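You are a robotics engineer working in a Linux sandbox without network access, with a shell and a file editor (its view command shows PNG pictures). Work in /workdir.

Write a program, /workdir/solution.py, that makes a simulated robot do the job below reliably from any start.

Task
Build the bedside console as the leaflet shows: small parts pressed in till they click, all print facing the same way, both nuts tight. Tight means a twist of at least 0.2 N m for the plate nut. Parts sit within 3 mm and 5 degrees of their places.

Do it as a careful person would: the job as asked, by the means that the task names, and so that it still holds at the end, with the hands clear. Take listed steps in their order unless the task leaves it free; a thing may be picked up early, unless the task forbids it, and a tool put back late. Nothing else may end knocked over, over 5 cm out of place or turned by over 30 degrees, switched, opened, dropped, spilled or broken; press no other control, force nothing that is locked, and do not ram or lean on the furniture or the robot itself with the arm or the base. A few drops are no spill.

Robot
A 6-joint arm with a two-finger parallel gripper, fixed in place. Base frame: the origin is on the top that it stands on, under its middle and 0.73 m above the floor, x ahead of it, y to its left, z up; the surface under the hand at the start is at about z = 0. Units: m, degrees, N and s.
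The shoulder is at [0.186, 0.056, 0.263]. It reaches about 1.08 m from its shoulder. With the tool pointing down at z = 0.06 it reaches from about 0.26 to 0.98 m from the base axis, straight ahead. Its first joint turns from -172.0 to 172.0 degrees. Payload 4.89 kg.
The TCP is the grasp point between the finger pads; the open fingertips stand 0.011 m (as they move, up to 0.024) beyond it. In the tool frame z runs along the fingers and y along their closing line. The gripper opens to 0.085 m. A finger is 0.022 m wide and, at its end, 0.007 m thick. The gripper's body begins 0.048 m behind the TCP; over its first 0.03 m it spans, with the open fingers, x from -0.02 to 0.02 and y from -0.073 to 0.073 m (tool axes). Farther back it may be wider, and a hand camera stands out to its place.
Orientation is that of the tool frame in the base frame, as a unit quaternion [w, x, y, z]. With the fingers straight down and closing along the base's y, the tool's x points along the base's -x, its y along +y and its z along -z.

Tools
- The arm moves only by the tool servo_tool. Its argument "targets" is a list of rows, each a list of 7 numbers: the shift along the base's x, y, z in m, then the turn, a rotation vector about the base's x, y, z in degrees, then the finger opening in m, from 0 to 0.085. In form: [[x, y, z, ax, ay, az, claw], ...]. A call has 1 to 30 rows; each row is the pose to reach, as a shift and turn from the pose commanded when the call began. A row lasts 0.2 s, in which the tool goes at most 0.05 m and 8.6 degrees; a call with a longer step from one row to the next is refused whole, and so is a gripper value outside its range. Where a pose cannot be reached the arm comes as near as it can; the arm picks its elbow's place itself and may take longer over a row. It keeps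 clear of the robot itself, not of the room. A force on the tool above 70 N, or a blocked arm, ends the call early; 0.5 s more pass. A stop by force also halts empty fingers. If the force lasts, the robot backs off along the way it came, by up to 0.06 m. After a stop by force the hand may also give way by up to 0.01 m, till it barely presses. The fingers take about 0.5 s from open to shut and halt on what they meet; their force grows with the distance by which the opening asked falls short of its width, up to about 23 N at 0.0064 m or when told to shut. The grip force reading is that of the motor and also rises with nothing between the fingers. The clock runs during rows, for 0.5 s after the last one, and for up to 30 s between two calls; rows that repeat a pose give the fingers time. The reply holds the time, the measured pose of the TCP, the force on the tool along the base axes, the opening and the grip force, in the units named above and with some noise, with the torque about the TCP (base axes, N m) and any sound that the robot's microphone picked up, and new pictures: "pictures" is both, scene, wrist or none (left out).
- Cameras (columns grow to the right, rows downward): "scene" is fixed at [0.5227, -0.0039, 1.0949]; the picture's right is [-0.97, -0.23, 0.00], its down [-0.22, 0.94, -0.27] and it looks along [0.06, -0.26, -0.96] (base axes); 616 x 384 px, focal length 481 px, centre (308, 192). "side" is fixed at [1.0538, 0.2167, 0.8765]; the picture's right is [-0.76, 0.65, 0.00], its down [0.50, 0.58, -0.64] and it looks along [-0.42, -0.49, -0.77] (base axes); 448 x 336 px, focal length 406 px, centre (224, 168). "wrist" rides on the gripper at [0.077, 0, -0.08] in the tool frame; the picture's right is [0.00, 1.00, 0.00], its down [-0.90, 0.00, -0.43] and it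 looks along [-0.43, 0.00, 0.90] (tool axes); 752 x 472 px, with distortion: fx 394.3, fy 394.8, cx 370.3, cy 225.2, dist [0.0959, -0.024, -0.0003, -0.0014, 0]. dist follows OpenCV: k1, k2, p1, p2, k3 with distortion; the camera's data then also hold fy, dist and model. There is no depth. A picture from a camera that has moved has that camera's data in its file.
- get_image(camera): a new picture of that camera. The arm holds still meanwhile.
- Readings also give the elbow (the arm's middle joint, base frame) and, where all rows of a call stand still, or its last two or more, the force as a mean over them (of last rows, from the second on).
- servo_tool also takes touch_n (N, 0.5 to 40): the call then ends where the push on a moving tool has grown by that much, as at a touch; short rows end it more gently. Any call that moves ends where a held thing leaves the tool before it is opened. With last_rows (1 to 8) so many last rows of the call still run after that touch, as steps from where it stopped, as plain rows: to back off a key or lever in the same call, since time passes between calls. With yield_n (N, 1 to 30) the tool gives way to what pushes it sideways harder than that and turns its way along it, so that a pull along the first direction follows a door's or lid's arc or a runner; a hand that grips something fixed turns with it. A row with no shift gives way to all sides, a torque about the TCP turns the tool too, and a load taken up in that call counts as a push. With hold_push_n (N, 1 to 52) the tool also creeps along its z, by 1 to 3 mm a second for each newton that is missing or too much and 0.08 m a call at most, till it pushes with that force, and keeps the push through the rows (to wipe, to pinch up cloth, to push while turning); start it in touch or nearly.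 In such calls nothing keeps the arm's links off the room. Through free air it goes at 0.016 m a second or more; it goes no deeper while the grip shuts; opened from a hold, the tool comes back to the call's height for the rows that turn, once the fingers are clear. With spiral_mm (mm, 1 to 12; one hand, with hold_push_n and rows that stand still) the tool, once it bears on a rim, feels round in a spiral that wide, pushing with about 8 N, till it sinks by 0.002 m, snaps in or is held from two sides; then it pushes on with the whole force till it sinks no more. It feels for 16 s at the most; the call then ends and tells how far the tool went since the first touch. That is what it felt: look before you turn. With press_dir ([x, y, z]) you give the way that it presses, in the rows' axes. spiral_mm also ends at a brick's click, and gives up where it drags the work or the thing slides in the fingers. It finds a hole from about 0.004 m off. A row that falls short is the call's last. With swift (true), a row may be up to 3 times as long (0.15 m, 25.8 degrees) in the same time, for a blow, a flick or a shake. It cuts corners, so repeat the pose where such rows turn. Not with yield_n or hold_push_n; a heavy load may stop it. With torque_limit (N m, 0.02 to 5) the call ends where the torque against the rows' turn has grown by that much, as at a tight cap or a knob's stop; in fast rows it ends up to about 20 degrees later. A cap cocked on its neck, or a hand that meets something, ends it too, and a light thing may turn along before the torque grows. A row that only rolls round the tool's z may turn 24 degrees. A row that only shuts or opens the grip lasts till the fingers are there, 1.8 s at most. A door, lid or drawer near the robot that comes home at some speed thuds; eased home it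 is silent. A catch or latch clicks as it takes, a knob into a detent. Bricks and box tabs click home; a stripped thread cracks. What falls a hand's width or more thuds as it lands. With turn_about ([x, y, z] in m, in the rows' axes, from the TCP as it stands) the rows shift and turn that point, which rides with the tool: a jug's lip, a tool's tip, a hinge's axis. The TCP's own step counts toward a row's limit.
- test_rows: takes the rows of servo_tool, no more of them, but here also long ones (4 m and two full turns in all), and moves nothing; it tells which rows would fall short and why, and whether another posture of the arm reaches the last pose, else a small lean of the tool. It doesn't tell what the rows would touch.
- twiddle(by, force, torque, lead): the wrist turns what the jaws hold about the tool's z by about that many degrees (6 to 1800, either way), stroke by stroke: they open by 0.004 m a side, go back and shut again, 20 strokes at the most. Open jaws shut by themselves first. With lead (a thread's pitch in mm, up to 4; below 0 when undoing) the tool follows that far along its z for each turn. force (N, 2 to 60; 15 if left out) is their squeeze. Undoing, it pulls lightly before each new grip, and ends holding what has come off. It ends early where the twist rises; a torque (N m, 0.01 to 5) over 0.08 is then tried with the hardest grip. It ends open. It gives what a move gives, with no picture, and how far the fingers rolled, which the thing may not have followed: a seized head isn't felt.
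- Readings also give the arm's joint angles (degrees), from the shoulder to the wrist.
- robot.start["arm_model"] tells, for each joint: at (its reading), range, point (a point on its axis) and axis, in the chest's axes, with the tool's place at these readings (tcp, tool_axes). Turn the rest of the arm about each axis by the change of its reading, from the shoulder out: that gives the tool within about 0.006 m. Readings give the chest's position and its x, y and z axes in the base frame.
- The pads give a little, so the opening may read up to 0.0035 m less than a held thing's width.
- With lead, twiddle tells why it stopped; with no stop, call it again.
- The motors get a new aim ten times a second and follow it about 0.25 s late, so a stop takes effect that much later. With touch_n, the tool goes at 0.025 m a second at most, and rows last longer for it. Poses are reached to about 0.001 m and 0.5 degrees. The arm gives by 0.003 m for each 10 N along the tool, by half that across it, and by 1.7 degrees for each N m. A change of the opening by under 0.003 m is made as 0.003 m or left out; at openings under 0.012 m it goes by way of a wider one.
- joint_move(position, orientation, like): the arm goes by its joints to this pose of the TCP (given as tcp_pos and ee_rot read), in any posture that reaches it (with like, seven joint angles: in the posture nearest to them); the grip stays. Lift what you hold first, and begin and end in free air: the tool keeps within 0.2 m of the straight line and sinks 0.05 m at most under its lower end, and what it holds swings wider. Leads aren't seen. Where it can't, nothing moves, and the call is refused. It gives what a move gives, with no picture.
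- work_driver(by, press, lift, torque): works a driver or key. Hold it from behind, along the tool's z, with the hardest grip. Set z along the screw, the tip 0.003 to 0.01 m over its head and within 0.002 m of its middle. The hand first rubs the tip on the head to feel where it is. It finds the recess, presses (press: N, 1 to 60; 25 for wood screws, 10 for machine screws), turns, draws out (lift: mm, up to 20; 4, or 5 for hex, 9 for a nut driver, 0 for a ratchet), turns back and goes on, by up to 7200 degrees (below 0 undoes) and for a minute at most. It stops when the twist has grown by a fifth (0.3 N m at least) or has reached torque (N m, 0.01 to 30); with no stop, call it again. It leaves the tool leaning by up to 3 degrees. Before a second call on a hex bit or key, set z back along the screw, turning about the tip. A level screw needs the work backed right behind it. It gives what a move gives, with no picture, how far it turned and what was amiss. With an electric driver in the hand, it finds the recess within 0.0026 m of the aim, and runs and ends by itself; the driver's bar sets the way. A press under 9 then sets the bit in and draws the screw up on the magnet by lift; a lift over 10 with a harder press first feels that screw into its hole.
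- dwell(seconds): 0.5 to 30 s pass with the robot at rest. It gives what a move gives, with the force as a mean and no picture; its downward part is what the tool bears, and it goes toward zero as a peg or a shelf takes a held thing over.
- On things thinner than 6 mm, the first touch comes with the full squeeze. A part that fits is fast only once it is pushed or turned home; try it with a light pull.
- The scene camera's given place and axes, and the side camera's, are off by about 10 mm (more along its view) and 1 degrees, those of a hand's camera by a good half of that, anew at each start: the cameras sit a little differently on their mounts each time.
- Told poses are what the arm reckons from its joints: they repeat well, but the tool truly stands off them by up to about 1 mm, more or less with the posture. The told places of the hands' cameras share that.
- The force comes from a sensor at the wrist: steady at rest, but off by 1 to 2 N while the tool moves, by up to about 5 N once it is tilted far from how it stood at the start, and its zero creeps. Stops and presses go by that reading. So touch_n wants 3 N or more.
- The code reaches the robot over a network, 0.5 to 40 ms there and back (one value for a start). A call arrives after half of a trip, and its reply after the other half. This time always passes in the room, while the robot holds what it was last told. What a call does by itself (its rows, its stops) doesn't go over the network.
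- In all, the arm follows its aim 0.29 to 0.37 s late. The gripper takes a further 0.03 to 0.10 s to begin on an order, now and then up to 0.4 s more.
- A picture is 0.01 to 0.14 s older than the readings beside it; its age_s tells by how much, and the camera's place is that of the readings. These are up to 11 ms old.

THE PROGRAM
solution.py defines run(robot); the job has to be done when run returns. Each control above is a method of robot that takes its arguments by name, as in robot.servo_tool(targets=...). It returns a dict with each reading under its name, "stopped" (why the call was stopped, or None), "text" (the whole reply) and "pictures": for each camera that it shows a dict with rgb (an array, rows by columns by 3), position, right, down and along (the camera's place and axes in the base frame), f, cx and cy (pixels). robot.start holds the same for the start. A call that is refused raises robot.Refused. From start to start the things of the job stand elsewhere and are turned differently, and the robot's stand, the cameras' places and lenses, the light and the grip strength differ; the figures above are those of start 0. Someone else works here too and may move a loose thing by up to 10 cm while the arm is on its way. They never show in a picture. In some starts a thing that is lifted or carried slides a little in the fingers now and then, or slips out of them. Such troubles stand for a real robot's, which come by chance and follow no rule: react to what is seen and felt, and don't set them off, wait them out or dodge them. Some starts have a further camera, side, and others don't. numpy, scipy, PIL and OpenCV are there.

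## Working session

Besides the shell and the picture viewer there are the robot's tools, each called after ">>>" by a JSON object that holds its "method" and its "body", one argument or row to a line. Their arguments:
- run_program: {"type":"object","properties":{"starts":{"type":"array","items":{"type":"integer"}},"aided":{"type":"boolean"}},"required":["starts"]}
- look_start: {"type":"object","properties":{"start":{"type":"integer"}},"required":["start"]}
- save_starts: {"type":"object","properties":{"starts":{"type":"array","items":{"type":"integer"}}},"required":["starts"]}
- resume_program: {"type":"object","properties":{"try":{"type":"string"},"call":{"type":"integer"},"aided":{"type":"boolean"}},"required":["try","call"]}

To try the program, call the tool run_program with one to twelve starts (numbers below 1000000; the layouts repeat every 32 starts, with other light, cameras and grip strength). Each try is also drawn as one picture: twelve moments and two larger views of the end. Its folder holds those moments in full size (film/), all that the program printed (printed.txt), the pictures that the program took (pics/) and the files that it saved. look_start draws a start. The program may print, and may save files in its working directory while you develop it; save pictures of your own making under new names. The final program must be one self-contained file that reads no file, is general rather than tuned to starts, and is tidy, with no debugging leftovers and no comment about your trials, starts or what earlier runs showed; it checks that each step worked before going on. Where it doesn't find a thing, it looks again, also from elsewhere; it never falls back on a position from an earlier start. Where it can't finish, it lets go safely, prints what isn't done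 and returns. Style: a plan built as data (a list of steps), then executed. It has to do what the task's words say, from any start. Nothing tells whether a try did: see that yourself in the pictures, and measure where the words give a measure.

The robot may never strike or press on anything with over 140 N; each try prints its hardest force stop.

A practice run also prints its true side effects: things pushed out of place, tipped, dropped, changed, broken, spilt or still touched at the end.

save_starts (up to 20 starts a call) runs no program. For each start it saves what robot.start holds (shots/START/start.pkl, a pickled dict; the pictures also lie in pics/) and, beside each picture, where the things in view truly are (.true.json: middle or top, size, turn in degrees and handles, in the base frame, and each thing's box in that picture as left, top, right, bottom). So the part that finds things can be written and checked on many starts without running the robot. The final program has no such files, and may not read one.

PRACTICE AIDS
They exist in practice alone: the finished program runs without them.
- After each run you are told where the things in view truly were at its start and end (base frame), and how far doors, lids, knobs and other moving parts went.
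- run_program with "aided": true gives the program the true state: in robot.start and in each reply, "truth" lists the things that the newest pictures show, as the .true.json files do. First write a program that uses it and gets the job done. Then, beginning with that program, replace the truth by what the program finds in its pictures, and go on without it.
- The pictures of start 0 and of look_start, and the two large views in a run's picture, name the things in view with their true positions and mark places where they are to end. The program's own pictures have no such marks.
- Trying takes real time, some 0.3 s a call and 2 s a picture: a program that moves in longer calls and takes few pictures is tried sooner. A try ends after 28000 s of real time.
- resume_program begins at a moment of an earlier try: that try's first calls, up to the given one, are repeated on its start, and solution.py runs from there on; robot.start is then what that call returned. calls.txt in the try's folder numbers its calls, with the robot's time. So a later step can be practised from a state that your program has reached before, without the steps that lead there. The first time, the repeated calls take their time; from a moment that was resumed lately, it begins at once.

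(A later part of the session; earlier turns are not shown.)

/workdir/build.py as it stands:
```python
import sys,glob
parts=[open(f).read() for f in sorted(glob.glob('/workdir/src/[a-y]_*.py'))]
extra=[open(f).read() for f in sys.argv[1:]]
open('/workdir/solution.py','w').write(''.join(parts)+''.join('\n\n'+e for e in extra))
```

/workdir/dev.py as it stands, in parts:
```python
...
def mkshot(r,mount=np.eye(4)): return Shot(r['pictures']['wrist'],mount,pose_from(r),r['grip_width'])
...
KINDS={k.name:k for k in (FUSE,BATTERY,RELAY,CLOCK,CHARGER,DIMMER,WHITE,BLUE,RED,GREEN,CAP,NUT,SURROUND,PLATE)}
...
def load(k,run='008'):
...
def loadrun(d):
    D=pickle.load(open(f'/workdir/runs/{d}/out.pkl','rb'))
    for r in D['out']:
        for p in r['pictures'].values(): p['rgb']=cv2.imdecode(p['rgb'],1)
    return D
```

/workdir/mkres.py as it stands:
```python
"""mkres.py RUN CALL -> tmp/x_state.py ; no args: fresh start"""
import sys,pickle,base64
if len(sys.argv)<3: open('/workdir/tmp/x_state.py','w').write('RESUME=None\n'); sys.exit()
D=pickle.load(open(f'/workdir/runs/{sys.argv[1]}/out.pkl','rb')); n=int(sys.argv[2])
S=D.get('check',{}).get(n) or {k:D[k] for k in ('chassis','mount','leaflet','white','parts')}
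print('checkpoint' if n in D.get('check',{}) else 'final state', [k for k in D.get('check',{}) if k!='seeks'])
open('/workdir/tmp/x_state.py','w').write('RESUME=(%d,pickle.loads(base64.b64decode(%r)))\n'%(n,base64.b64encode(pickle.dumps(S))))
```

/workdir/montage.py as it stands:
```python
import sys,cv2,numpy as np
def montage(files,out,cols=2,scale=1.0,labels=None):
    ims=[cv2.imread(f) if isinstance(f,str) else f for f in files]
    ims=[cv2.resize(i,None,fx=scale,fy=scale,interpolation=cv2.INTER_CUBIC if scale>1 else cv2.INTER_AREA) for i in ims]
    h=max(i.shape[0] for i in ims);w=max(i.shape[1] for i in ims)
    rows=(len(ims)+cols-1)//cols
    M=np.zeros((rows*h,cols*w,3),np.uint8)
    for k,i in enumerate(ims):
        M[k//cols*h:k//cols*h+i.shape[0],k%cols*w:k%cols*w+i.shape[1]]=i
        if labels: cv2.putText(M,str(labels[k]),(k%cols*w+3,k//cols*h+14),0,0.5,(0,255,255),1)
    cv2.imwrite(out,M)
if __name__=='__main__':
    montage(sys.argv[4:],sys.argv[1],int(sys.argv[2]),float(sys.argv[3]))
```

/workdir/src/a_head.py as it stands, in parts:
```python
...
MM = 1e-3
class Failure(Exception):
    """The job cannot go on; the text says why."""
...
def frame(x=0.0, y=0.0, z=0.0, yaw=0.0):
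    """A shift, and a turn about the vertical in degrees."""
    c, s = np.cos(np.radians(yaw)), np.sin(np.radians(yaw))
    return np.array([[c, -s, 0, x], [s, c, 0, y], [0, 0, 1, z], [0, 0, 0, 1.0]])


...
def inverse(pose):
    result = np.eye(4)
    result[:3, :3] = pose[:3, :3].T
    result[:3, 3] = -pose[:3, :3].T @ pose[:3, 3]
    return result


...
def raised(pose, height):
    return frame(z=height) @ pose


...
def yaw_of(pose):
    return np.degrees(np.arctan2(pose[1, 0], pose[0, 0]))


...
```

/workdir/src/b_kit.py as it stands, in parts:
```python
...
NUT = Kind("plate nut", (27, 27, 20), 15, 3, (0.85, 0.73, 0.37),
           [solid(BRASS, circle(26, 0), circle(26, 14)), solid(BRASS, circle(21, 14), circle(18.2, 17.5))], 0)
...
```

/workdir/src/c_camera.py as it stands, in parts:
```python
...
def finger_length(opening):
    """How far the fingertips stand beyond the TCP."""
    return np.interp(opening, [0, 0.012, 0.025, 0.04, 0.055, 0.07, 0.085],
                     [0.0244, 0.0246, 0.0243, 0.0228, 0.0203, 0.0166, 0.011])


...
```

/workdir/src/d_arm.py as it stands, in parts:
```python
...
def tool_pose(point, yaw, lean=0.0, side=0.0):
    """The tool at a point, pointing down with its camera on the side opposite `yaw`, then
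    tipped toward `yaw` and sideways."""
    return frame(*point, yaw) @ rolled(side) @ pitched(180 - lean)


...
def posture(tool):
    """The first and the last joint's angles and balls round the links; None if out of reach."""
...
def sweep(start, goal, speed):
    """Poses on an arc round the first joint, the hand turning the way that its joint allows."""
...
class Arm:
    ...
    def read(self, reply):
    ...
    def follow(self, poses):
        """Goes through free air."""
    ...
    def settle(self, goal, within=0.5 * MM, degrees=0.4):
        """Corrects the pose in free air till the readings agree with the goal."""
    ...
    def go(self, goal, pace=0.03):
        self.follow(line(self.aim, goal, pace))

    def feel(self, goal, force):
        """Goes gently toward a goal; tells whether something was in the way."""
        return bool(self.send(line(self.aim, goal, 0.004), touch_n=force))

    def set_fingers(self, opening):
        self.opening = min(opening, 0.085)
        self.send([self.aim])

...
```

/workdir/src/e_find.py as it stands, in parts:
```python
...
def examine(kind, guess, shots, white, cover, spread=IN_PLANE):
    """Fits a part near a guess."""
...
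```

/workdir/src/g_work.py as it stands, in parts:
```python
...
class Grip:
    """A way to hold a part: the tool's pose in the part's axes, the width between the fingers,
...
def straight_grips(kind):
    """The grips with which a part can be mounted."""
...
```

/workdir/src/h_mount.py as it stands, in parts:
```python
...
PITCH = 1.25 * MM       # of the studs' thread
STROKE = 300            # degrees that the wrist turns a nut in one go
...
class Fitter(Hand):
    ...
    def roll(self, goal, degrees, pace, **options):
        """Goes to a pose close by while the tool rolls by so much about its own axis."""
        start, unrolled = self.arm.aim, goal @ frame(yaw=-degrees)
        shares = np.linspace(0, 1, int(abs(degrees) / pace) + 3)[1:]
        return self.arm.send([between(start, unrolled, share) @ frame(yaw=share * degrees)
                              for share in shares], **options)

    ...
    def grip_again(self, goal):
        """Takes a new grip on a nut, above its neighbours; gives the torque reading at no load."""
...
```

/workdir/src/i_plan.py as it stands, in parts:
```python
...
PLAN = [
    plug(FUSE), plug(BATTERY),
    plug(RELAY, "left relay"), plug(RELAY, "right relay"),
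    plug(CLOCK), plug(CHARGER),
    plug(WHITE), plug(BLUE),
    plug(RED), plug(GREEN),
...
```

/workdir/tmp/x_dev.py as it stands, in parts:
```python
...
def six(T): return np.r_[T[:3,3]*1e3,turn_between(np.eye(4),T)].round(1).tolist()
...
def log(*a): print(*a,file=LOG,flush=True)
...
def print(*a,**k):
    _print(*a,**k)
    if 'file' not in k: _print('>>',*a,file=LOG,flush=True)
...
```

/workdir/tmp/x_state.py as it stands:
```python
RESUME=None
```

```bash
cd /workdir; for s in 18 11; do echo "--- $s"; sed -n '/== plate nut/,$p' runs/020_start$s/log.txt | cut -c1-190 | head -52; done
```

```text
--- 18
== plate nut 415 700.2
  review #419 [('plate n', 0.74), ('plate n', 0.37), ('plate n', 0.27), ('plate n', 0.4), ('plate n', 0.35), ('plate n', 0.44), ('plate n', 0.21), ('plate n', 0.47), ('plate n', 0.21)] ([-0.
  grasp #422 True slant 12 w 0.027 0.0264 grip N 41.9
   #425 [4] t 716.1 z 0.0309 F [0.2, -0.1, -0.4] Tz -0.03 w 0.0264 stopped in row 7: touch
  release [-0.   0.4 -0.2] Tz -0.03
  moved aside True
  review #433 [('plate n', 0.72), ('plate n', 0.38), ('plate n', 0.2), ('plate n', 0.39), ('plate n', 0.24), ('plate n', 0.72), ('plate n', 0.37), ('plate n', 0.34), ('plate n', 0.23)] ([-0.
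  grasp #436 True slant 0 w 0.027 0.0267 grip N 41.6
  console 0.72 192 [ 1.9 -0.3  0.2]
  sunk to 10.9
   #444 [8, 3] t 750.1 z 0.0793 F [0.8, -0.9, 0.2] Tz -0.01 w 0.0264 went: [-0.0002, 0.0002, -0.0002] | stopped in row 1: sank
   #445 [0.08] t 753.7 z 0.0784 F [1.7, 2.6, 0.1] Tz -0.02 w 0.0264 
   #449 [0.08] t 763.3 z 0.0796 F [0.5, 2.3, -0.8] Tz -0.01 w 0.0264 
   #453 [0.08] t 774.1 z 0.0794 F [5.0, 0.8, -0.4] Tz 0.0 w 0.026 
   #457 [0.08] t 784.2 z 0.0793 F [4.4, 0.5, -0.1] Tz 0.0 w 0.026 
   #462 [0.08] t 796.5 z 0.0795 F [3.4, 0.9, -0.8] Tz 0.0 w 0.026 
   #466 [0.08] t 806.7 z 0.0796 F [1.3, 2.4, -0.3] Tz -0.01 w 0.026 
   #470 [0.08] t 816.8 z 0.0793 F [3.9, 0.9, 0.2] Tz 0.0 w 0.026 
   #474 [0.08] t 824.1 z 0.08 F [2.0, 0.6, -0.8] Tz -0.22 w 0.026 stopped in row 6: the torque grew by the amount asked
>> plate nut: the nut is not on its stud
   #478 [] t 828.9 z 0.1015 F [0.3, -0.4, -0.8] Tz -0.04 w 0.0 stopped in row 4: the held thing left the tool
  search #479 ['plate nut']
  seek #500 plate nut True [(0.66, 34, 1), (0.65, 34, 1), (0.47, 18, 18)] ([-0.6, -1.4, 0.2], -0.3, 'tilt', 1, 0) at [-125.8, -0.0, 45.2]
  review #504 [('plate n', 0.68), ('plate n', 0.46), ('plate n', 0.31), ('plate n', 0.51), ('plate n', 0.34), ('plate n', 0.4), ('plate n', 0.26), ('plate n', 0.4), ('plate n', 0.28)] ([-0.3
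  grasp #507 True slant 1 w 0.027 0.0264 grip N 41.8
  console 0.31 245 [0.1 0.2 0.4]
>> plate nut: the console is not where it was
   #513 [] t 883.7 z 0.1084 F [-0.7, -0.2, -0.6] Tz -0.01 w 0.0 stopped in row 5: the held thing left the tool
>> plate nut: stopped in row 5: the held thing left the tool; the commanded pose is now the measured one
  search #513 ['plate nut']
  console 0.37 911 [ 2.9  0.5 -0.1]
  console 0.32 898 [-67.5   9.7   6.9]
  console 0.33 936 [-58.7 -14.4 -13.4]
  console 0.35 844 [ 1.3  0.8 -0.1]
  console 0.42 535 [-55.2   8.7   8.8]
  console 0.35 567 [-46.9 -12.3 -10.5]
>> plate nut: the console was not found again
  search #527 ['plate nut']
  console 0.39 914 [ 3.1  0.7 -0.1]
  console 0.32 896 [-67.3   9.8   7. ]
  console 0.33 936 [-58.6 -14.2 -13.2]
  console 0.34 844 [ 1.4  0.8 -0.1]
  console 0.41 531 [-55.3   9.2   8.8]
  console 0.35 566 [-46.7 -11.8 -10.4]
>> plate nut: the console was not found again
  search #542 ['plate nut']
  console 0.37 912 [ 2.7  0.6 -0.1]
  console 0.33 897 [-67.7   9.9   6.7]
  console 0.33 935 [-59.5 -14.1 -13.1]
  console 0.35 844 [ 1.3  0.8 -0.1]
  console 0.45 546 [-56.    6.8  11.2]
  console 0.33 565 [-46.9 -11.8 -10.3]
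--- 11
== plate nut 375 718.9
  review #379 [('plate n', 0.75), ('plate n', 0.47), ('plate n', 0.28), ('plate n', 0.4), ('plate n', 0.31), ('plate n', 0.43), ('plate n', 0.27), ('plate n', 0.46), ('plate n', 0.33)] ([-0.
  grasp #382 True slant 0 w 0.027 0.0269 grip N 30.1
  console 0.65 271 [ 0.8 -0.2 -0. ]
  sunk to 10.9
   #392 [8, 3] t 750.7 z 0.078 F [0.7, -0.5, 1.0] Tz 0.04 w 0.026 went: [-0.0002, 0.0001, -0.0004] | stopped in row 1: sank
   #393 [0.08] t 754.7 z 0.077 F [0.3, -0.3, -0.3] Tz 0.02 w 0.026 
   #397 [0.08] t 765.3 z 0.0783 F [0.3, -0.5, -0.3] Tz 0.02 w 0.026 
   #401 [0.08] t 776.6 z 0.0787 F [0.2, 0.0, 0.0] Tz 0.03 w 0.026 
   #405 [0.08] t 787.2 z 0.0781 F [-0.3, -0.2, -0.4] Tz 0.03 w 0.026 
   #409 [0.08] t 798.0 z 0.0787 F [0.5, -0.2, -0.2] Tz 0.03 w 0.026 
   #413 [0.08] t 808.1 z 0.0785 F [0.5, -0.4, -0.6] Tz 0.02 w 0.026 
   #417 [0.08] t 818.6 z 0.0789 F [0.3, -0.4, 0.2] Tz 0.03 w 0.026 
   #421 [0.08] t 826.2 z 0.0793 F [-0.5, -1.0, 0.4] Tz -0.3 w 0.0263 stopped in row 6: the torque grew by the amount asked
>> plate nut: the nut is not on its stud
   #425 [] t 831.4 z 0.1034 F [0.2, -0.8, -1.1] Tz -0.01 w 0.0 stopped in row 5: the held thing left the tool
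  search #426 ['plate nut']
  seek #448 plate nut True [(0.62, 31, 1), (0.6, 29, 1), (0.51, 20, 5)] ([-0.7, 0.7, -0.2], -0.3, 'tilt', 1, 0) at [-126.4, -1.3, 45.3]
  review #452 [('plate n', 0.7), ('plate n', 0.44), ('plate n', 0.39), ('plate n', 0.4), ('plate n', 0.32), ('plate n', 0.42), ('plate n', 0.32), ('plate n', 0.36), ('plate n', 0.37)] ([-0.7
  grasp #455 True slant 1 w 0.027 0.0269 grip N 29.4
   #457 [] t 888.6 z 0.1007 F [0.7, -0.3, 0.0] Tz 0.0 w 0.0 stopped in row 4: the held thing left the tool
>> plate nut: stopped in row 4: the held thing left the tool; the commanded pose is now the measured one
  search #457 ['plate nut']
  seek #478 plate nut True [(0.64, 33, 1), (0.61, 30, 1), (0.48, 19, 11)] ([-0.0, 1.2, -0.2], 0.1, 'tilt', 1, 0) at [-127.0, -2.7, 45.2]
  review #483 [('plate n', 0.65), ('plate n', 0.5), ('plate n', 0.38), ('plate n', 0.45), ('plate n', 0.39), ('plate n', 0.41), ('plate n', 0.32), ('plate n', 0.4), ('plate n', 0.31)] ([0.3,
  grasp #487 True slant 1 w 0.027 0.0263 grip N 29.8
   #489 [] t 946.0 z 0.1143 F [0.7, -0.5, -0.2] Tz 0.0 w 0.0 stopped in row 5: the held thing left the tool
>> plate nut: stopped in row 5: the held thing left the tool; the commanded pose is now the measured one
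  search #489 ['plate nut']
  seek #510 plate nut True [(0.63, 32, 1), (0.62, 31, 1), (0.47, 18, 17)] ([-0.9, 1.0, -0.4], 0.4, 'tilt', 1, 0) at [-128.2, -4.6, 45.1]
  review #514 [('plate n', 0.67), ('plate n', 0.39), ('plate n', 0.39), ('plate n', 0.41), ('plate n', 0.33), ('plate n', 0.44), ('plate n', 0.38), ('plate n', 0.42), ('plate n', 0.28)] ([-1
  grasp #518 True slant 1 w 0.027 0.0263 grip N 29.7
   #520 [] t 1000.7 z 0.1145 F [0.5, -0.1, -0.3] Tz -0.01 w 0.0 stopped in row 5: the held thing left the tool
>> plate nut: stopped in row 5: the held thing left the tool; the commanded pose is now the measured one
  search #520 ['plate nut']
  seek #541 plate nut True [(0.65, 34, 1), (0.65, 34, 1), (0.49, 20, 17)] ([-0.4, 1.1, -0.1], 0.1, 'tilt', 1, 0) at [-129.6, -5.6, 45.3]
  review #545 [('plate n', 0.72), ('plate n', 0.49), ('plate n', 0.41), ('plate n', 0.39), ('plate n', 0.31), ('plate n', 0.42), ('plate n', 0.33), ('plate n', 0.39), ('plate n', 0.33)] ([-0
  grasp #548 True slant 1 w 0.027 0.0269 grip N 29.6
   #550 [] t 1052.1 z 0.1115 F [0.2, -0.3, -0.2] Tz 0.02 w 0.0 stopped in row 5: the held thing left the tool
>> plate nut: stopped in row 5: the held thing left the tool; the commanded pose is now the measured one
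  search #550 ['plate nut']
  seek #571 plate nut True [(0.67, 36, 1), (0.64, 33, 1), (0.5, 21, 20)] ([-0.7, 0.5, -0.4], -0.3, 'tilt', 1, 0) at [-129.4, -7.1, 45.0]
  review #576 [('plate n', 0.65), ('plate n', 0.42), ('plate n', 0.35), ('plate n', 0.44), ('plate n', 0.36), ('plate n', 0.41), ('plate n', 0.34), ('plate n', 0.38), ('plate n', 0.34)] ([-0
  grasp #584 True slant 1 w 0.027 0.0269 grip N 30.2
   #586 [] t 1117.4 z 0.0912 F [0.0, -0.7, 0.1] Tz 0.0 w 0.0 stopped in row 5: the held thing left the tool
>> plate nut: stopped in row 5: the held thing left the tool; the commanded pose is now the measured one
  search #588 ['plate nut']
  seek #609 plate nut True [(0.62, 31, 1), (0.61, 30, 1), (0.47, 18, 20)] ([-0.0, 1.3, -0.3], -0.3, 'tilt', 1, 0) at [-129.0, -6.9, 45.1]
  review #613 [('plate n', 0.69), ('plate n', 0.42), ('plate n', 0.37), ('plate n', 0.43), ('plate n', 0.36), ('plate n', 0.43), ('plate n', 0.42), ('plate n', 0.41), ('plate n', 0.27)] ([-0
  grasp #616 True slant 1 w 0.027 0.0269 grip N 29.9
   #618 [] t 1174.0 z 0.1145 F [0.1, -0.6, -0.4] Tz 0.0 w 0.0 stopped in row 4: the held thing left the tool
>> plate nut: stopped in row 4: the held thing left the tool; the commanded pose is now the measured one
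```

```bash
cd /workdir; ls runs/020_start18; sed -n '468,480p' runs/020_start18/calls.txt | cut -c1-260; echo; sed -n '/== plate nut/,$p' runs/020_start15/log.txt | cut -c1-150 | grep -v review
```

```text
calls.txt
film
film.png
log.txt
out.pkl
pics
printed.txt
solution.py
468 811.1 s servo_tool
469 812.1 s servo_tool
470 816.8 s servo_tool
471 817.8 s servo_tool
472 821.5 s servo_tool
473 822.5 s servo_tool
474 824.1 s servo_tool
475 825.1 s servo_tool
476 826.7 s servo_tool
477 827.7 s servo_tool
478 828.9 s servo_tool
479 829.9 s servo_tool
480 831.3 s servo_tool

== plate nut 390 654.0
  grasp #397 True slant 0 w 0.027 0.0269 grip N 34.6
  console 0.68 216 [ 0.5  0.7 -0.2]
  sunk to 11.2
   #404 [8, 3] t 683.1 z 0.0779 F [0.8, 0.7, 1.7] Tz 0.04 w 0.026 went: [-0.0001, -0.0001, -0.0004] | stopped in row 1: sank
   #405 [0.08] t 686.8 z 0.077 F [2.5, -2.6, 1.3] Tz 0.06 w 0.026 
   #409 [0.08] t 698.6 z 0.0779 F [1.3, -1.3, 0.7] Tz 0.03 w 0.026 
   #414 [0.08] t 710.2 z 0.0781 F [2.4, -4.5, 0.7] Tz 0.01 w 0.026 
   #418 [0.08] t 720.9 z 0.0785 F [2.5, -4.4, 1.2] Tz 0.01 w 0.026 
   #422 [0.08] t 730.7 z 0.0778 F [3.1, -4.6, 0.6] Tz 0.0 w 0.026 
   #426 [0.08] t 740.9 z 0.0786 F [2.7, -4.4, 0.6] Tz 0.02 w 0.026 
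   #430 [0.08] t 751.9 z 0.0785 F [2.4, -1.9, 0.9] Tz 0.05 w 0.026 
   #434 [0.08] t 759.2 z 0.0788 F [1.1, -0.7, 1.8] Tz -0.21 w 0.026 stopped in row 6: the torque grew by the amount asked
  release [0.5 0.2 7.8] Tz 0.32
== plate nut 444 770.9
  grasp #451 True slant 0 w 0.027 0.0263 grip N 35.3
  console 0.75 26 [ 0.9 -0.8  0.1]
  sunk to 11.2
   #457 [8, 3] t 796.2 z 0.0784 F [1.2, 0.9, 1.1] Tz -0.02 w 0.026 went: [-0.0001, -0.0002, -0.0004] | stopped in row 1: sank
   #458 [0.08] t 800.1 z 0.0773 F [1.5, 0.3, 1.5] Tz -0.01 w 0.026 
   #462 [0.08] t 810.7 z 0.0779 F [-0.1, -3.5, 1.3] Tz 0.02 w 0.026 
   #466 [0.08] t 822.5 z 0.0782 F [-0.5, -3.8, 2.0] Tz 0.01 w 0.026 
   #470 [0.08] t 834.4 z 0.0781 F [1.3, 0.6, 1.1] Tz 0.03 w 0.026 
   #474 [0.08] t 843.8 z 0.0779 F [-2.2, -0.3, 2.2] Tz 0.02 w 0.026 
   #478 [0.08] t 853.0 z 0.0784 F [1.2, -0.2, 1.0] Tz 0.02 w 0.026 
   #482 [0.08] t 862.4 z 0.0776 F [1.0, -0.2, 1.6] Tz 0.01 w 0.026 
   #486 [0.08] t 869.8 z 0.0788 F [3.0, 0.8, 1.3] Tz -0.3 w 0.0263 stopped in row 6: the torque grew by the amount asked
  release [ 0.7 -0.5  8.1] Tz 0.42
>> DONE
>> calls 497 882.8 823
```

```bash
cd /workdir; python3 mkres.py 020_start18 415; sed -i 's/RESUME=(415,/RESUME=(473,/' tmp/x_state.py; cat > tmp/x_e.py <<'E'
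def setup(spy,arm,bench,w):
    part=bench.parts[14]; w.held=part; w.grip=Grip(straight_grips(NUT)[0].pose,0.0267); arm.opening=0
    goal=bench.chassis@frame(0.0019,-0.0003,0,0.2)@PLAN[14].seat
    send=arm.send
    def verbose(poses,**o):
        r=send(poses,**o); log('   ',len(poses),arm.opening,arm.reply['text'].replace('\n',' | ').split('| elbow')[0][:420], 'J',arm.reply['joint angles'][-1],six(inverse(goal)@arm.pose)[:3]); return r
    arm.send=verbose
    stroke = STROKE / 2 - arm.reply["joint angles"][-1]
    w.roll(arm.aim @ frame(z=PITCH * stroke / 360, yaw=stroke), stroke, 22, torque_limit=0.08)
    try: w.grip_again(goal)
    except Trouble as e: log(e)
    arm.send([arm.aim],pictures='both'); arm.send([arm.aim]*3)
    raise Failure('end')
E
python3 build.py tmp/x_dev.py tmp/x_state.py tmp/x_e.py
```

```text
checkpoint [79, 99, 119, 137, 157, 174, 189, 209, 229, 243, 284, 303, 319, 361, 398, 415, 479, 513, 527, 542, 557, 572, 587, 602, 617, 632]
```

>>> {"method": "resume_program", "body": {
  "try": "020_start18",
  "call": 473,
  "aided": true
}}

```text
start 18: the program ran to its end; ended at 832 s after 8 calls; force stops 1, the hardest at 70 N; side effects: con nut0 is still touched; picture: runs/021_start18/film.png
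truly, at the start (base frame, m): teak surround middle [0.922, -0.558, 0.013], turned -95.0 degrees; face plate middle [0.229, -0.347, 0.012], turned -87.0 degrees; block battery middle [0.729, -0.346, 0.009], turned -123.0 degrees; relay middle [0.498, -0.49, 0.012], turned -22.0 degrees; relay middle [0.574, -0.451, 0.012], turned 110.0 degrees; fuse middle [0.874, -0.28, 0.012], turned 149.0 degrees; clock module middle [0.76, -0.503, 0.018], turned -2.0 degrees; charging module middle [0.439, -0.109, 0.018], turned -112.0 degrees; dimmer module middle [0.752, -0.245, 0.022], turned -165.0 degrees; white switch middle [0.72, -0.171, 0.019], turned -119.0 degrees; blue switch middle [0.787, -0.45, 0.019], turned 51.0 degrees; red switch middle [0.601, -0.164, 0.019], turned 155.0 degrees; green switch middle [0.389, -0.202, 0.019], turned 9.0 degrees; dimmer cap middle [0.582, -0.081, 0.009], turned -68.0 degrees; plate nut middle [0.318, -0.077, 0.01], turned -138.0 degrees; plate nut middle [0.076, -0.474, 0.01], turned 73.0 degrees
truly, at the end (base frame, m): teak surround middle [0.499, -0.33, 0.029], turned 0.0 degrees; face plate middle [0.498, -0.329, 0.054], turned 180.0 degrees; block battery middle [0.487, -0.365, 0.025], turned -180.0 degrees; relay middle [0.443, -0.365, 0.028], turned 1.0 degrees; relay middle [0.414, -0.365, 0.028], turned -179.0 degrees; fuse middle [0.399, -0.297, 0.027], turned -180.0 degrees; clock module middle [0.582, -0.365, 0.034], turned -180.0 degrees; charging module middle [0.531, -0.365, 0.034], turned -180.0 degrees; dimmer module middle [0.445, -0.297, 0.038], turned -180.0 degrees; white switch middle [0.6, -0.297, 0.035], turned -179.0 degrees; blue switch middle [0.564, -0.297, 0.035], turned -180.0 degrees; red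 switch middle [0.528, -0.297, 0.035], turned -179.0 degrees; green switch middle [0.492, -0.297, 0.035], turned -180.0 degrees; dimmer cap middle [0.445, -0.297, 0.059], turned -113.0 degrees; plate nut middle [0.626, -0.33, 0.055], turned -137.0 degrees; plate nut middle [0.076, -0.474, 0.01], turned 73.0 degrees
Traceback (most recent call last):
  File "solution.py", line 2031, in run
    if 'setup' in globals(): setup(spy,arm,bench,w)
                             ~~~~~^^^^^^^^^^^^^^^^^
  File "solution.py", line 2056, in setup
    raise Failure('end')
<run_path>.Failure: end

calls 481 831.9 10
```

```bash
cd /workdir; cat runs/021_start18/log.txt | grep -v '^   #' | cut -c1-470 | head -9; python3 - <<'E'
import sys
exec(open('/workdir/dev.py').read())
D=pickle.load(open('runs/020_start18/out.pkl','rb'))
print(six(D['check'][415]['chassis'])[:3], six(D['check'][479]['chassis'])[:3])
E
```

```text
    15 0 clock: 824.1 | tcp_pos: [0.6261, -0.3305, 0.08] | ee_rot: [0.001, -0.237, 0.972, 0.001] | contact_force: [1.8, -0.1, -0.7] | torque: [0.18, -0.01, -0.2] | grip_width: 0.026 | grasp_force: 41.3 | joint angles: [-42.1, 38.1, 0.0, 96.5, 134.6, 89.9, -69.5]  J -69.5 [-2.0, -0.2, 34.9]
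    1 0.0357 clock: 825.1 | tcp_pos: [0.6254, -0.3314, 0.0801] | ee_rot: [0.001, -0.245, 0.969, 0.001] | contact_force: [0.1, -0.3, -0.7] | mean force: [0.61, -0.39, -0.71] | torque: [0.07, 0.0, -0.02] | grip_width: 0.0353 | grasp_force: 0.1 | joint angles: [-42.2, 38.2, 0.0, 96.4, 134.6, 89.9, -70.6]  J -70.6 [-1.3, 0.7, 35.0]
    5 0.0357 clock: 826.7 | tcp_pos: [0.6234, -0.3306, 0.0798] | ee_rot: [-0.001, 0.814, -0.581, 0.001] | contact_force: [0.4, -0.1, -0.6] | torque: [0.06, 0.05, -0.02] | grip_width: 0.0353 | grasp_force: 0.1 | joint angles: [-42.3, 37.9, 0.0, 97.0, 135.0, 89.8, -151.2]  J -151.2 [0.7, -0.1, 34.7]
    2 0.0357 clock: 827.8 | tcp_pos: [0.6232, -0.331, 0.0802] | ee_rot: [-0.001, 0.811, -0.586, 0.001] | contact_force: [0.4, -0.4, -0.3] | torque: [0.1, 0.05, -0.02] | grip_width: 0.0353 | grasp_force: 0.1 | joint angles: [-42.4, 37.9, 0.0, 97.0, 135.0, 89.8, -150.6]  J -150.6 [0.9, 0.3, 35.1]
    2 0.0357 clock: 828.8 | tcp_pos: [0.6245, -0.3306, 0.0801] | ee_rot: [-0.001, 0.808, -0.589, 0.001] | contact_force: [0.1, -0.3, -1.1] | torque: [0.08, 0.0, -0.01] | grip_width: 0.0353 | grasp_force: 0.0 | joint angles: [-42.2, 38.0, 0.0, 96.8, 134.9, 89.8, -150.0]  J -150.0 [-0.4, -0.1, 35.0]
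    1 0 clock: 829.8 | tcp_pos: [0.6262, -0.3309, 0.0854] | ee_rot: [0.002, 0.808, -0.589, 0.005] | contact_force: [2.1, 1.3, 9.6] | mean force: [1.82, 1.06, 7.2] | torque: [0.12, -0.07, -0.02] | grip_width: 0.0177 | grasp_force: 41.2 | joint angles: [-42.0, 37.6, 0.0, 96.7, 134.8, 90.2, -149.8]  J -149.8 [-2.1, 0.2, 40.3]
the nut is not on its stud
    1 0 clock: 830.6 | tcp_pos: [0.6265, -0.3318, 0.0893] | ee_rot: [0.003, 0.808, -0.589, 0.003] | contact_force: [0.1, -1.0, 0.0] | mean force: [0.3, 1.91, 15.17] | torque: [0.13, 0.01, -0.03] | grip_width: 0.0 | grasp_force: 32.2 | joint angles: [-42.0, 37.3, 0.0, 96.4, 134.0, 90.3, -149.8]  J -149.8 [-2.4, 1.1, 44.2]
    3 0 clock: 831.9 | tcp_pos: [0.6264, -0.3318, 0.0893] | ee_rot: [0.002, 0.808, -0.589, 0.004] | contact_force: [0.5, -0.6, 1.1] | mean force: [0.23, -0.54, 0.92] | torque: [0.14, 0.01, -0.04] | grip_width: 0.0 | grasp_force: 30.3 | joint angles: [-42.0, 37.2, 0.0, 96.4, 134.1, 90.3, -149.8]  J -149.8 [-2.3, 1.1, 44.2]
[ 499.55 -331.52    0.08] [ 499.55 -331.52    0.08]
```

```bash
cd /workdir; cat > tmp/x_e.py <<'E'
def setup(spy,arm,bench,w):
    part=bench.parts[14]; w.held=part; w.grip=Grip(straight_grips(NUT)[0].pose,0.0267); arm.opening=0
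    goal=bench.chassis@frame(0.0019,-0.0003,0,0.2)@PLAN[14].seat
    stroke = STROKE / 2 - arm.reply["joint angles"][-1]
    w.roll(arm.aim @ frame(z=PITCH * stroke / 360, yaw=stroke), stroke, 22, torque_limit=0.08)
    arm.set_fingers(0.0357); goal[:2,3]=arm.pose[:2,3]; print('range',[j['range'] for j in robot_start(spy)['arm_model']['joints']][-1] if 0 else '')
    def at(theta,tips): return tool_pose((*goal[:2,3],tips*MM+finger_length(arm.opening)),yaw_of(goal)+theta-90+180*flip)
    def tips(): return round((arm.pose[2,3]-finger_length(arm.width)-0.00032*0)*1e3,1)
    flip=0
    if abs(posture(at(5,60))[1])>90: flip=1
    def goto(theta,z=66):
        arm.go(raised(arm.aim,z*MM+finger_length(arm.opening)-arm.aim[2,3])); arm.follow(sweep(arm.aim,at(theta,z),1))
    def probe(theta):
        goto(theta,60); f0=arm.force[2]; t=arm.feel(at(theta,43),3); arm.send([arm.aim]*3); return theta,tips(),round(arm.force[2]-f0,1),np.round(arm.force[:2]).tolist()
    for op in (0.0357,0.031):
        arm.set_fingers(op); print(op,arm.width)
        for th in (5,5,-5,-15,-25,-35,-45,-55,-65,-75,-85,15,25,35,55,75,85): print('  ',*probe(th))
    for z in (50,53,54,55,55.5,56,56.5,57):
        arm.set_fingers(0.0357); goto(5,60); arm.go(at(5,z),0.005); arm.settle(at(5,z),0.3*MM); z0=tips(); arm.set_fingers(0); arm.send([arm.aim]*2); print('grip',z,z0,tips(),arm.width,arm.force)
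    arm.set_fingers(0.04); goto(5,80)
    raise Failure('end')
E
python3 build.py tmp/x_dev.py tmp/x_state.py tmp/x_e.py; python3 -c "
import pickle;S=pickle.load(open('shots/0/start.pkl','rb'));print(S['arm_model'])" | cut -c1-1500
```

```text
{'at': [-66.06, 8.04, 0.0, 100.81, 108.9, 89.97, -66.1], 'range': [[-170.0, 170.0], [-95.0, 112.0], [0.0, 0.0], [2.0, 164.0], [-66.0, 273.0], [-170.0, 170.0], [-175.0, 175.0]], 'point': [[0.06, 0.0, 0.0], [0.1861, 0.056, 0.0], [0.1861, 0.056, 0.0], [0.0905, -0.0515, 0.4209], [0.2411, -0.3906, 0.2942], [0.3571, -0.339, 0.2942], [0.3978, -0.4305, 0.1943]], 'axis': [[0.0, 0.0, 1.0], [0.914, 0.4058, 0.0], [0.0, 0.0, 0.0], [0.914, 0.4058, 0.0], [-0.914, -0.4058, 0.0], [-0.4058, 0.914, -0.0008], [0.0008, -0.0006, -1.0]], 'slides': [False, False, False, False, False, False, False], 'tcp': [0.3979, -0.4305, 0.0523], 'tool_axes': [[-1.0, -0.0007, -0.0008], [-0.0007, 1.0, -0.0006], [0.0008, -0.0006, -1.0]]}
```

>>> {"method": "resume_program", "body": {
  "try": "020_start18",
  "call": 473,
  "aided": true
}}

```text
start 18: the program ran to its end; ended at 1082 s after 225 calls; force stops 1, the hardest at 70 N; side effects: none; picture: runs/022_start18/film.png
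truly, at the start (base frame, m): teak surround middle [0.922, -0.558, 0.013], turned -95.0 degrees; face plate middle [0.229, -0.347, 0.012], turned -87.0 degrees; block battery middle [0.729, -0.346, 0.009], turned -123.0 degrees; relay middle [0.498, -0.49, 0.012], turned -22.0 degrees; relay middle [0.574, -0.451, 0.012], turned 110.0 degrees; fuse middle [0.874, -0.28, 0.012], turned 149.0 degrees; clock module middle [0.76, -0.503, 0.018], turned -2.0 degrees; charging module middle [0.439, -0.109, 0.018], turned -112.0 degrees; dimmer module middle [0.752, -0.245, 0.022], turned -165.0 degrees; white switch middle [0.72, -0.171, 0.019], turned -119.0 degrees; blue switch middle [0.787, -0.45, 0.019], turned 51.0 degrees; red switch middle [0.601, -0.164, 0.019], turned 155.0 degrees; green switch middle [0.389, -0.202, 0.019], turned 9.0 degrees; dimmer cap middle [0.582, -0.081, 0.009], turned -68.0 degrees; plate nut middle [0.318, -0.077, 0.01], turned -138.0 degrees; plate nut middle [0.076, -0.474, 0.01], turned 73.0 degrees
truly, at the end (base frame, m): teak surround middle [0.5, -0.329, 0.029], turned 0.0 degrees; face plate middle [0.498, -0.329, 0.054], turned -180.0 degrees; clock module middle [0.582, -0.365, 0.034], turned -180.0 degrees; charging module middle [0.531, -0.365, 0.034], turned -180.0 degrees; dimmer module middle [0.445, -0.297, 0.038], turned -180.0 degrees; white switch middle [0.6, -0.297, 0.035], turned -180.0 degrees; blue switch middle [0.564, -0.297, 0.035], turned -180.0 degrees; red switch middle [0.528, -0.297, 0.035], turned -179.0 degrees; green switch middle [0.492, -0.297, 0.035], turned -180.0 degrees; dimmer cap middle [0.445, -0.297, 0.059], turned -113.0 degrees; plate nut middle [0.626, -0.33, 0.055], turned -137.0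 degrees; console chassis middle [0.499, -0.33, 0.028], turned -180.0 degrees; leaflet middle [0.491, -0.627, 0.133], turned 179.0 degrees; pump middle [1.055, -0.316, 0.073], turned 180.0 degrees; pump middle [1.055, -0.241, 0.073], turned -180.0 degrees
range 
0.0357 0.0363
   5 45.2 0.4 [-0.0, -1.0]
   5 45.2 1.5 [0.0, -1.0]
   -5 45.2 1.1 [1.0, -0.0]
   -15 49.0 0.6 [-0.0, -0.0]
   -25 53.9 1.7 [1.0, 0.0]
   -35 49.2 1.2 [1.0, -1.0]
   -45 49.6 -0.2 [0.0, -1.0]
   -55 53.7 0.9 [0.0, -0.0]
   -65 53.7 0.3 [1.0, -0.0]
   -75 49.1 0.4 [1.0, 0.0]
   -85 45.1 0.3 [-0.0, 0.0]
   15 45.3 0.6 [0.0, -0.0]
   25 52.1 0.5 [0.0, -1.0]
   35 52.3 1.4 [-1.0, 0.0]
   55 51.5 1.6 [-0.0, -0.0]
   75 52.3 1.1 [0.0, -0.0]
   85 45.3 -0.3 [0.0, -0.0]
0.031 0.0313
   5 45.4 0.1 [-0.0, 0.0]
   5 45.1 1.3 [-0.0, -0.0]
   -5 45.1 0.0 [0.0, -1.0]
   -15 46.1 0.2 [-0.0, -2.0]
   -25 48.9 0.2 [-0.0, -1.0]
   -35 48.2 0.6 [-0.0, 0.0]
   -45 48.1 0.4 [0.0, -0.0]
   -55 48.2 1.5 [0.0, -0.0]
   -65 49.0 0.8 [1.0, -1.0]
   -75 53.4 0.1 [1.0, -1.0]
   -85 45.2 1.6 [0.0, 0.0]
   15 45.2 0.8 [-0.0, -0.0]
   25 52.2 1.3 [0.0, -1.0]
   35 46.3 0.9 [0.0, 0.0]
   55 46.4 -0.1 [0.0, -0.0]
   75 50.5 0.4 [0.0, 2.0]
   85 45.1 1.3 [0.0, 0.0]
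grip 50 50.3 49.7 0.0267 [-0.2 -0.2 -0.8]
grip 53 52.9 52.2 0.0267 [-0.2  0.7 -0.2]
grip 54 54.0 53.4 0.0267 [0.6 1.1 1.2]
grip 55 55.1 54.3 0.0267 [ 3.6 -1.2 -0.5]
grip 55.5 55.7 55.1 0.0267 [ 3.2 -0.1  0.5]
grip 56 55.9 55.3 0.0267 [3.1 0.5 0. ]
grip 56.5 56.9 64.9 0.0 [-9.6  3.1 20.2]
grip 57 57.6 65.0 0.0 [ 0.5  0.  -0.3]
Traceback (most recent call last):
  File "solution.py", line 2031, in run
    if 'setup' in globals(): setup(spy,arm,bench,w)
                             ~~~~~^^^^^^^^^^^^^^^^^
  File "solution.py", line 2064, in setup
    raise Failure('end')
<run_path>.Failure: end

calls 698 1081.5 192
```

```bash
cd /workdir; grep '#474' runs/021_start18/log.txt; for s in 6 11 15 18; do echo "--- $s"; sed '/== plate nut/,$d' runs/020_start$s/log.txt | python3 -c "
import sys,re
for l in sys.stdin:
    l=l.rstrip()
    if 'review' in l:
        m=re.findall(r', (0\.\d+)\)',l); print('  rev',max(map(float,m[:1] or [0])),l[l.rfind('(['):],end='')
    elif l.startswith('=='): print('\n'+l[3:],end=':')
    elif 'grasp' in l: print(' g',l.split()[4],end='')
    elif 'console' in l and '>>' not in l: print(' con',*l.split()[1:3],end='')
    elif 'snap' in l: print(' SNAP',end='')
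    elif 'release' in l or 'sunk' in l or 'touch' in l: pass
    else: print(' |',l.strip()[:130],end='')
print()"; done | sed "s/, 'tilt', 0, 0)//g; s/, 'tilt', 0, None)//g"
```

```text
   #474 [0.08] t 824.1 z 0.08 F [1.8, -0.1, -0.7] Tz -0.2 w 0.026 stopped in row 6: the torque grew by the amount asked
--- 6
 | explored 87.6 22 lost []
fuse 66 87.6:  rev 0.61 ([0.5, -0.4, -1.0], 0.4 g 0 con 0.77 119 SNAP
block battery 88 154.8:  rev 0.73 ([1.2, -0.4, -0.5], 0.7 g 0 con 0.73 190 SNAP
relay 106 186.7:  rev 0.64 ([-0.0, -0.9, -0.5], 0.2 g 0 | #115 [] t 200.2 z 0.1002 F [-0.5, 0.3, 0.2] Tz 0.01 w 0.0 stopped in row 4: the held thing left the tool | >> relay: stopped in row 4: the held thing left the tool; the commanded pose is now the measured one | search #115 ['relay'] | seek #136 relay True [(0.67, 36, 2), (0.67, 36, 2), (0.48, 22, 93)] ([0.1, -0.9, -0.5], 1.2 at [-29.1, 152.1, 0.0]  rev 0.66 ([0.3, -1.0, -0.5], -0.0 g 0 con 0.8 181 SNAP
relay 154 271.9:  rev 0.64 ([0.1, -0.5, -0.5], -0.7 g 0 con 0.75 146 SNAP
clock module 169 297.7:  rev 0.9 ([0.3, -0.7, -0.5], 0.6 g 0 con 0.86 149 SNAP
charging module 190 338.2:  rev 0.89 ([0.4, -1.2, -0.5], -0.3 g 0 con 0.81 211 SNAP
white switch 205 368.3:  rev 0.76 ([0.9, -0.3, -0.5], -0.5 | >> white switch: the fingers did not close on it as they should | search #215 ['white switch'] | seek #236 white switch True [(0.78, 84, 0), (0.78, 84, 0), (0.59, 48, 180)] ([0.8, -1.0, -0.5], 0.5 at [-38.0, -346  rev 0.65 ([0.9, -1.4, -0.5], 0.4 g 0 con 0.62 116 SNAP
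blue switch 253 454.4:  rev 0.81 ([1.1, -1.4, -0.5], -0.3 g 0 con 0.59 223 SNAP
red switch 268 485.2:  rev 0.83 ([1.2, -0.7, -0.5], 0.1 g 0 con 0.64 246 SNAP
green switch 285 518.0:  rev 0.84 ([1.2, -1.7, -0.5], 0.3 g 0 con 0.71 234 SNAP
dimmer module 303 553.2:  rev 0.69 ([0.9, -1.4, -0.5], 0.2 g 0 con 0.73 230 SNAP
teak surround 323 586.0:  rev 0.8 ([0.9, -1.1, -0.5], -0.4 g 0 con 0.68 392 | #341 [8, 2] t 624.1 z 0.0537 F [1.7, -0.2, 1.2] Tz -0.06 w 0.0101 went: [-0.0029, 0.0007, -0.0042] | stopped in row 1: sank | laid 0.81 [0.3, -0.2, -0.3, 0.1, -0.0, -0.2] ([1.6, -0.9, -0.5], 0.1
face plate 351 638.9: | slid False | moved aside False  rev 0.8 ([0.2, -0.7, -0.5], 0.5 g 12 | moved aside True  rev 0.83 ([-0.2, -0.2, -0.5], 0.6 g 0 | slid True  rev 0.81 ([0.4, -0.5, -0.5], -0.1 g 0 | #389 [] t 701.5 z 0.1039 F [-0.3, 0.2, 0.2] Tz -0.03 w 0.0 stopped in row 5: the held thing left the tool | >> face plate: stopped in row 5: the held thing left the tool; the commanded pose is now the measured one | search #389 ['face plate'] | seek #400 face plate True [(0.84, 67, 0), (0.84, 67, 0), (0.84, 67, 0)] ([0.3, -0.8, -0.5], -0.1 at [277.6, 100.3,   rev 0.84 ([0.4, -0.7, -0.5], -0.1 g 0 con 0.0 0 | laid 0.8 [-0.7, 0.7, -0.0, 0.1, -0.0, -0.1] ([-0.4, 0.1, -0.5], 0.1
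dimmer cap 427 762.2:  rev 0.77 ([0.5, -1.2, -1.0], 0.4 g 0 con 0.72 170 | #445 [28, 3] t 806.9 z 0.0785 F [3.3, 5.5, 9.8] Tz -0.04 w 0.0296 went: [-0.0004, -0.0007, 0.0001] SNAP
--- 11
 | explored 98.3 26 lost []
fuse 79 98.3:  rev 0.71 ([-0.3, 1.2, -0.9], -0.7 g 12 | moved aside True  rev 0.66 ([-0.6, -0.2, -0.9], -1.0 g 0 con 0.76 113 SNAP
block battery 110 187.1:  rev 0.76 ([-0.1, 1.1, -0.4], -0.5 g 0 con 0.73 173 SNAP
relay 128 225.0:  rev 0.66 ([-0.2, 0.8, -0.4], -0.0 g 0 con 0.78 181 SNAP
relay 147 260.2:  rev 0.57 ([-0.7, 1.5, -0.4], -0.8 g 0 con 0.71 166 SNAP
clock module 165 292.5:  rev 0.89 ([0.5, 0.8, -0.4], -0.7 g 0 con 0.85 149 SNAP
charging module 180 321.9:  rev 0.93 ([-0.7, 0.3, -0.4], -0.9 g 0 con 0.73 203 SNAP
white switch 195 351.8:  rev 0.79 ([-1.1, 1.1, -0.4], -0.5 g 0 con 0.6 206 SNAP
blue switch 215 388.4:  rev 0.88 ([0.7, 1.3, -0.4], 0.2 g 0 con 0.55 216 SNAP
red switch 236 426.9:  rev 0.85 ([-0.3, 0.5, -0.4], -0.3 g 0 con 0.63 270 SNAP
green switch 257 469.6:  rev 0.82 ([-0.0, 0.2, -0.4], -0.1 g 0 con 0.69 233 SNAP
dimmer module 272 500.0:  rev 0.7 ([-0.9, 1.3, -0.4], 0.0 g 0 con 0.7 251 SNAP
teak surround 287 530.4:  rev 0.87 ([0.5, 1.3, -0.4], 0.1 g 15 | slid True g 0  rev 0.86 ([0.5, 0.7, -0.4], -0.1 g 0 con 0.67 373 | #322 [8, 2] t 612.2 z 0.0535 F [-4.6, 5.4, 7.1] Tz 0.58 w 0.0104 went: [-0.0002, -0.001, -0.0008] | laid 0.8 [0.2, -0.6, -0.1, 0.0, -0.0, 0.0] ([-0.2, 0.9, -0.4], -0.2
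face plate 334 630.5:  rev 0.84 ([-0.4, 1.1, -0.4], -0.2 g 0 con 0.0 0 | laid 0.79 [0.8, -0.9, 0.2, -0.2, 0.1, 0.1] ([0.8, -0.1, -0.4], -0.2
dimmer cap 357 671.4:  rev 0.79 ([-0.4, 0.2, -0.9], 0.0 g 0 con 0.65 272 | #370 [28, 3] t 708.0 z 0.0785 F [-6.7, 0.9, 9.4] Tz -0.01 w 0.0297 went: [0.0016, -0.0002, 0.0] SNAP
--- 15
 | #25 short: row 8, 9, 10, 11, 12, 13 (row 8: the arm would meet the robot's body; short by 0.008 m and 6.0 degrees; no cle | #32 short: row 12, 13, 14, 15, 16 (row 12: the arm would meet the robot's body; short by 0.002 m and 7.0 degrees; no clea | #36 short: row 10 (row 10: the arm would meet the robot's body; short by 0.011 m and 4.0 degrees; no clear posture reache | #37 short: row 6, 7 (row 6: the arm would meet the robot's body; short by 0.006 m and 2.0 degrees; no clear posture reach | explored 106.0 24 lost []
fuse 83 106.0:  rev 0.69 ([-1.0, 0.4, -1.4], -0.9 g 0 con 0.83 51 SNAP
block battery 99 160.6:  rev 0.65 ([-1.6, 0.8, -0.9], -0.1 g 0 con 0.71 170 SNAP
relay 117 192.5:  rev 0.62 ([-1.4, 0.3, -0.9], 0.5 g 0 con 0.81 186 SNAP
relay 135 226.2:  rev 0.63 ([-0.9, 0.2, -0.9], -0.4 g 0 con 0.72 169 SNAP
clock module 151 253.5:  rev 0.86 ([-1.2, 0.5, -0.9], 0.4 g 0 con 0.76 93 SNAP
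charging module 167 283.9:  rev 0.85 ([-1.3, 1.2, -0.9], 0.3 g 12 | moved aside True  rev 0.88 ([-0.2, -0.1, -0.9], 0.1 g 0 con 0.72 208 SNAP
white switch 204 351.9:  rev 0.78 ([-1.5, 0.4, -0.9], 0.0 g 0 con 0.59 119 SNAP
blue switch 221 379.6:  rev 0.88 ([-0.8, -0.2, -0.9], 0.3 g 0 con 0.67 221 SNAP
red switch 237 410.9:  rev 0.83 ([-1.1, 0.9, -0.9], 0.7 g 0 con 0.61 240 SNAP
green switch 257 437.5:  rev 0.78 ([-0.8, 0.9, -0.9], 0.1 g 0 con 0.68 229 SNAP
dimmer module 276 467.3:  rev 0.72 ([-1.5, 1.3, -0.9], 0.4 g 0 con 0.66 188 SNAP
teak surround 295 496.9:  rev 0.78 ([-1.5, -0.1, -0.9], -0.1 g 0 con 0.66 364 | laid 0.78 [0.6, -0.1, -0.1, 0.2, 0.0, -0.0] ([-0.1, 1.1, -0.9], -0.0
face plate 318 537.0:  rev 0.78 ([-0.9, 0.5, -0.9], 0.4 g 15 | slid True | #332 short: row 4 (row 4: the arm would meet the robot's body; short by 0.019 m and 0.0 degrees; no clear posture reaches g 0  rev 0.77 ([-1.7, 0.7, -0.9], -0.5 g 0 con 0.0 0 | #352 [8, 2] t 594.2 z 0.0739 F [0.8, -0.1, -0.7] Tz -0.09 w 0.0081 went: [0.0008, -0.0004, -0.0113] | stopped in row 1: sank | laid 0.75 [0.5, -0.2, 0.4, -0.3, 0.0, 0.0] ([-0.1, 1.1, -0.9], -0.0
dimmer cap 362 606.4:  rev 0.73 ([-1.6, 0.8, -1.4], -0.1 g 24 | moved aside True  rev 0.69 ([-1.3, -0.1, -1.4], -0.1 g 0 con 0.74 141 SNAP
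--- 18
 | explored 99.3 26 lost []
fuse 79 99.3:  rev 0.65 ([-0.5, -2.2, -0.4], 1.6 g 0 con 0.83 59 SNAP
block battery 99 162.8:  rev 0.76 ([-0.3, -2.0, 0.1], -0.1 g 0 con 0.71 167 SNAP
relay 119 193.4:  rev 0.66 ([0.0, -2.1, 0.1], -0.2 g 0 con 0.79 181 SNAP
relay 137 226.9:  rev 0.61 ([-0.3, -2.2, 0.1], 0.1 g 0 con 0.75 140 SNAP
clock module 157 260.7:  rev 0.98 ([-0.6, -1.4, 0.1], 0.5 g 0 con 0.73 89 SNAP
charging module 174 289.1:  rev 0.88 ([-0.1, -1.5, 0.1], -0.2 g 0 con 0.72 199 SNAP
white switch 189 312.8:  rev 0.79 ([-0.2, -1.6, 0.1], -0.0 g 0 con 0.55 114 SNAP
blue switch 209 345.0:  rev 0.86 ([-1.2, -2.3, 0.1], 0.7 g 0 con 0.65 222 SNAP
red switch 229 382.1:  rev 0.85 ([-0.3, -1.5, 0.1], 0.3 g 0 | #243 [] t 398.1 z 0.1151 F [0.3, 0.2, -0.2] Tz -0.03 w 0.0 stopped in row 5: the held thing left the tool | >> red switch: stopped in row 5: the held thing left the tool; the commanded pose is now the measured one | search #243 ['red switch'] | seek #264 red switch True [(0.8, 93, 0), (0.8, 93, 0), (0.55, 46, 178)] ([-0.6, -1.6, 0.1], -0.4 at [-101.0, -164.8  rev 0.89 ([-0.3, -1.5, 0.1], 0.1 g 0 con 0.65 231 SNAP
green switch 284 471.8:  rev 0.83 ([-0.2, -1.7, 0.1], 0.7 g 0 con 0.69 229 SNAP
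dimmer module 303 507.7:  rev 0.67 ([-0.1, -1.8, 0.1], 0.0 g 0 con 0.7 180 SNAP
teak surround 319 534.3:  rev 0.84 ([0.1, -1.0, 0.1], 0.3 g 15 | slid True g 0  rev 0.82 ([-0.2, -1.6, 0.1], 0.3 g 0 con 0.65 352 | #351 [8, 2] t 599.0 z 0.0547 F [-0.3, -0.7, -0.4] Tz -0.02 w 0.0099 went: [0.0009, 0.0012, -0.0001] | stopped in row 1: sank | laid 0.82 [-0.1, 0.5, -0.1, -0.1, -0.0, 0.1] ([-0.5, -2.5, 0.1], 0.0
face plate 361 613.7:  rev 0.84 ([-0.3, -1.2, 0.1], -0.3 g 0 | slid True  rev 0.83 ([-0.3, -1.6, 0.1], -0.2 g 0 con 0.0 0 | #388 [8, 2] t 660.8 z 0.075 F [1.1, -1.3, -2.9] Tz -0.02 w 0.0081 went: [-0.0023, 0.002, -0.0019] | stopped in row 1: sank | laid 0.79 [1.4, -1.1, 0.1, 0.0, -0.0, 0.1] ([1.5, -2.5, 0.1], 0.0
dimmer cap 398 674.9:  rev 0.79 ([0.5, -1.4, -0.4], 0.3 g 0 con 0.67 257 SNAP
```

```bash
cd /workdir; grep -n "force\|block" runs/020_start11/log.txt | head -5 | cut -c1-200; cat > tmp/t34.py <<'E'
exec(open('/workdir/dev.py').read())
for run in ('020_start6','020_start11','020_start15','020_start18'):
    D=loadrun(run); out=[]
    for r in D['out']:
        if r['tag'].endswith(' look'):
            kind=KINDS[r['tag'][:-5]]
            if kind.symmetry!=360: continue
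            s=mkshot(r,D['mount']); T=[t for t in r['truth'] if t['name']==kind.name]
            if not T: continue
            t=T[0]; pose=frame(*t['centre'][:2],D['chassis'][2,3],t['yaw'])
            a,b=(examine(kind,pose@frame(yaw=y),[s],D['white'],[]).merit for y in (0,180)); out.append('%s %.2f/%.2f'%(kind.name[:5],a,b))
    print(run,'  '.join(out))
E
python3 tmp/t34.py
```

```text
14:== block battery 110 187.1
15:  review #114 [('block b', 0.76), ('block b', 0.56), ('block b', 0.59), ('block b', 0.58), ('block b', 0.44), ('block b', 0.45), ('block b', 0.35), ('block b', 0.44), ('block b', 0.37)] ([-0.1, 1.1
182:   #711 [] t 1335.3 z 0.072 F [0.1, -2.2, -5.8] Tz -0.04 w 0.0263 stops so far: 1, the hardest at 70 N | stopped in row 1: the force on the tool passed its limit at 70 N (the readings are from aft
020_start6 block 0.71/0.57  clock 0.89/0.44  charg 0.89/0.48  white 0.76/0.50  white 0.73/0.48  blue  0.81/0.43  red s 0.82/0.36  green 0.84/0.36  face  0.80/0.50  face  0.81/0.49  face  0.84/0.50
020_start11 block 0.76/0.61  clock 0.89/0.45  charg 0.93/0.50  white 0.78/0.58  blue  0.88/0.46  red s 0.85/0.36  green 0.83/0.35  face  0.84/0.54
020_start15 block 0.65/0.52  clock 0.86/0.44  charg 0.85/0.49  charg 0.88/0.49  white 0.79/0.55  blue  0.88/0.43  red s 0.83/0.35  green 0.79/0.33  face  0.78/0.49  face  0.77/0.51
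020_start18 block 0.76/0.61  clock 0.98/0.53  charg 0.88/0.49  white 0.79/0.55  blue  0.86/0.44  red s 0.85/0.37  red s 0.90/0.38  green 0.83/0.35  face  0.84/0.44  face  0.84/0.47
```

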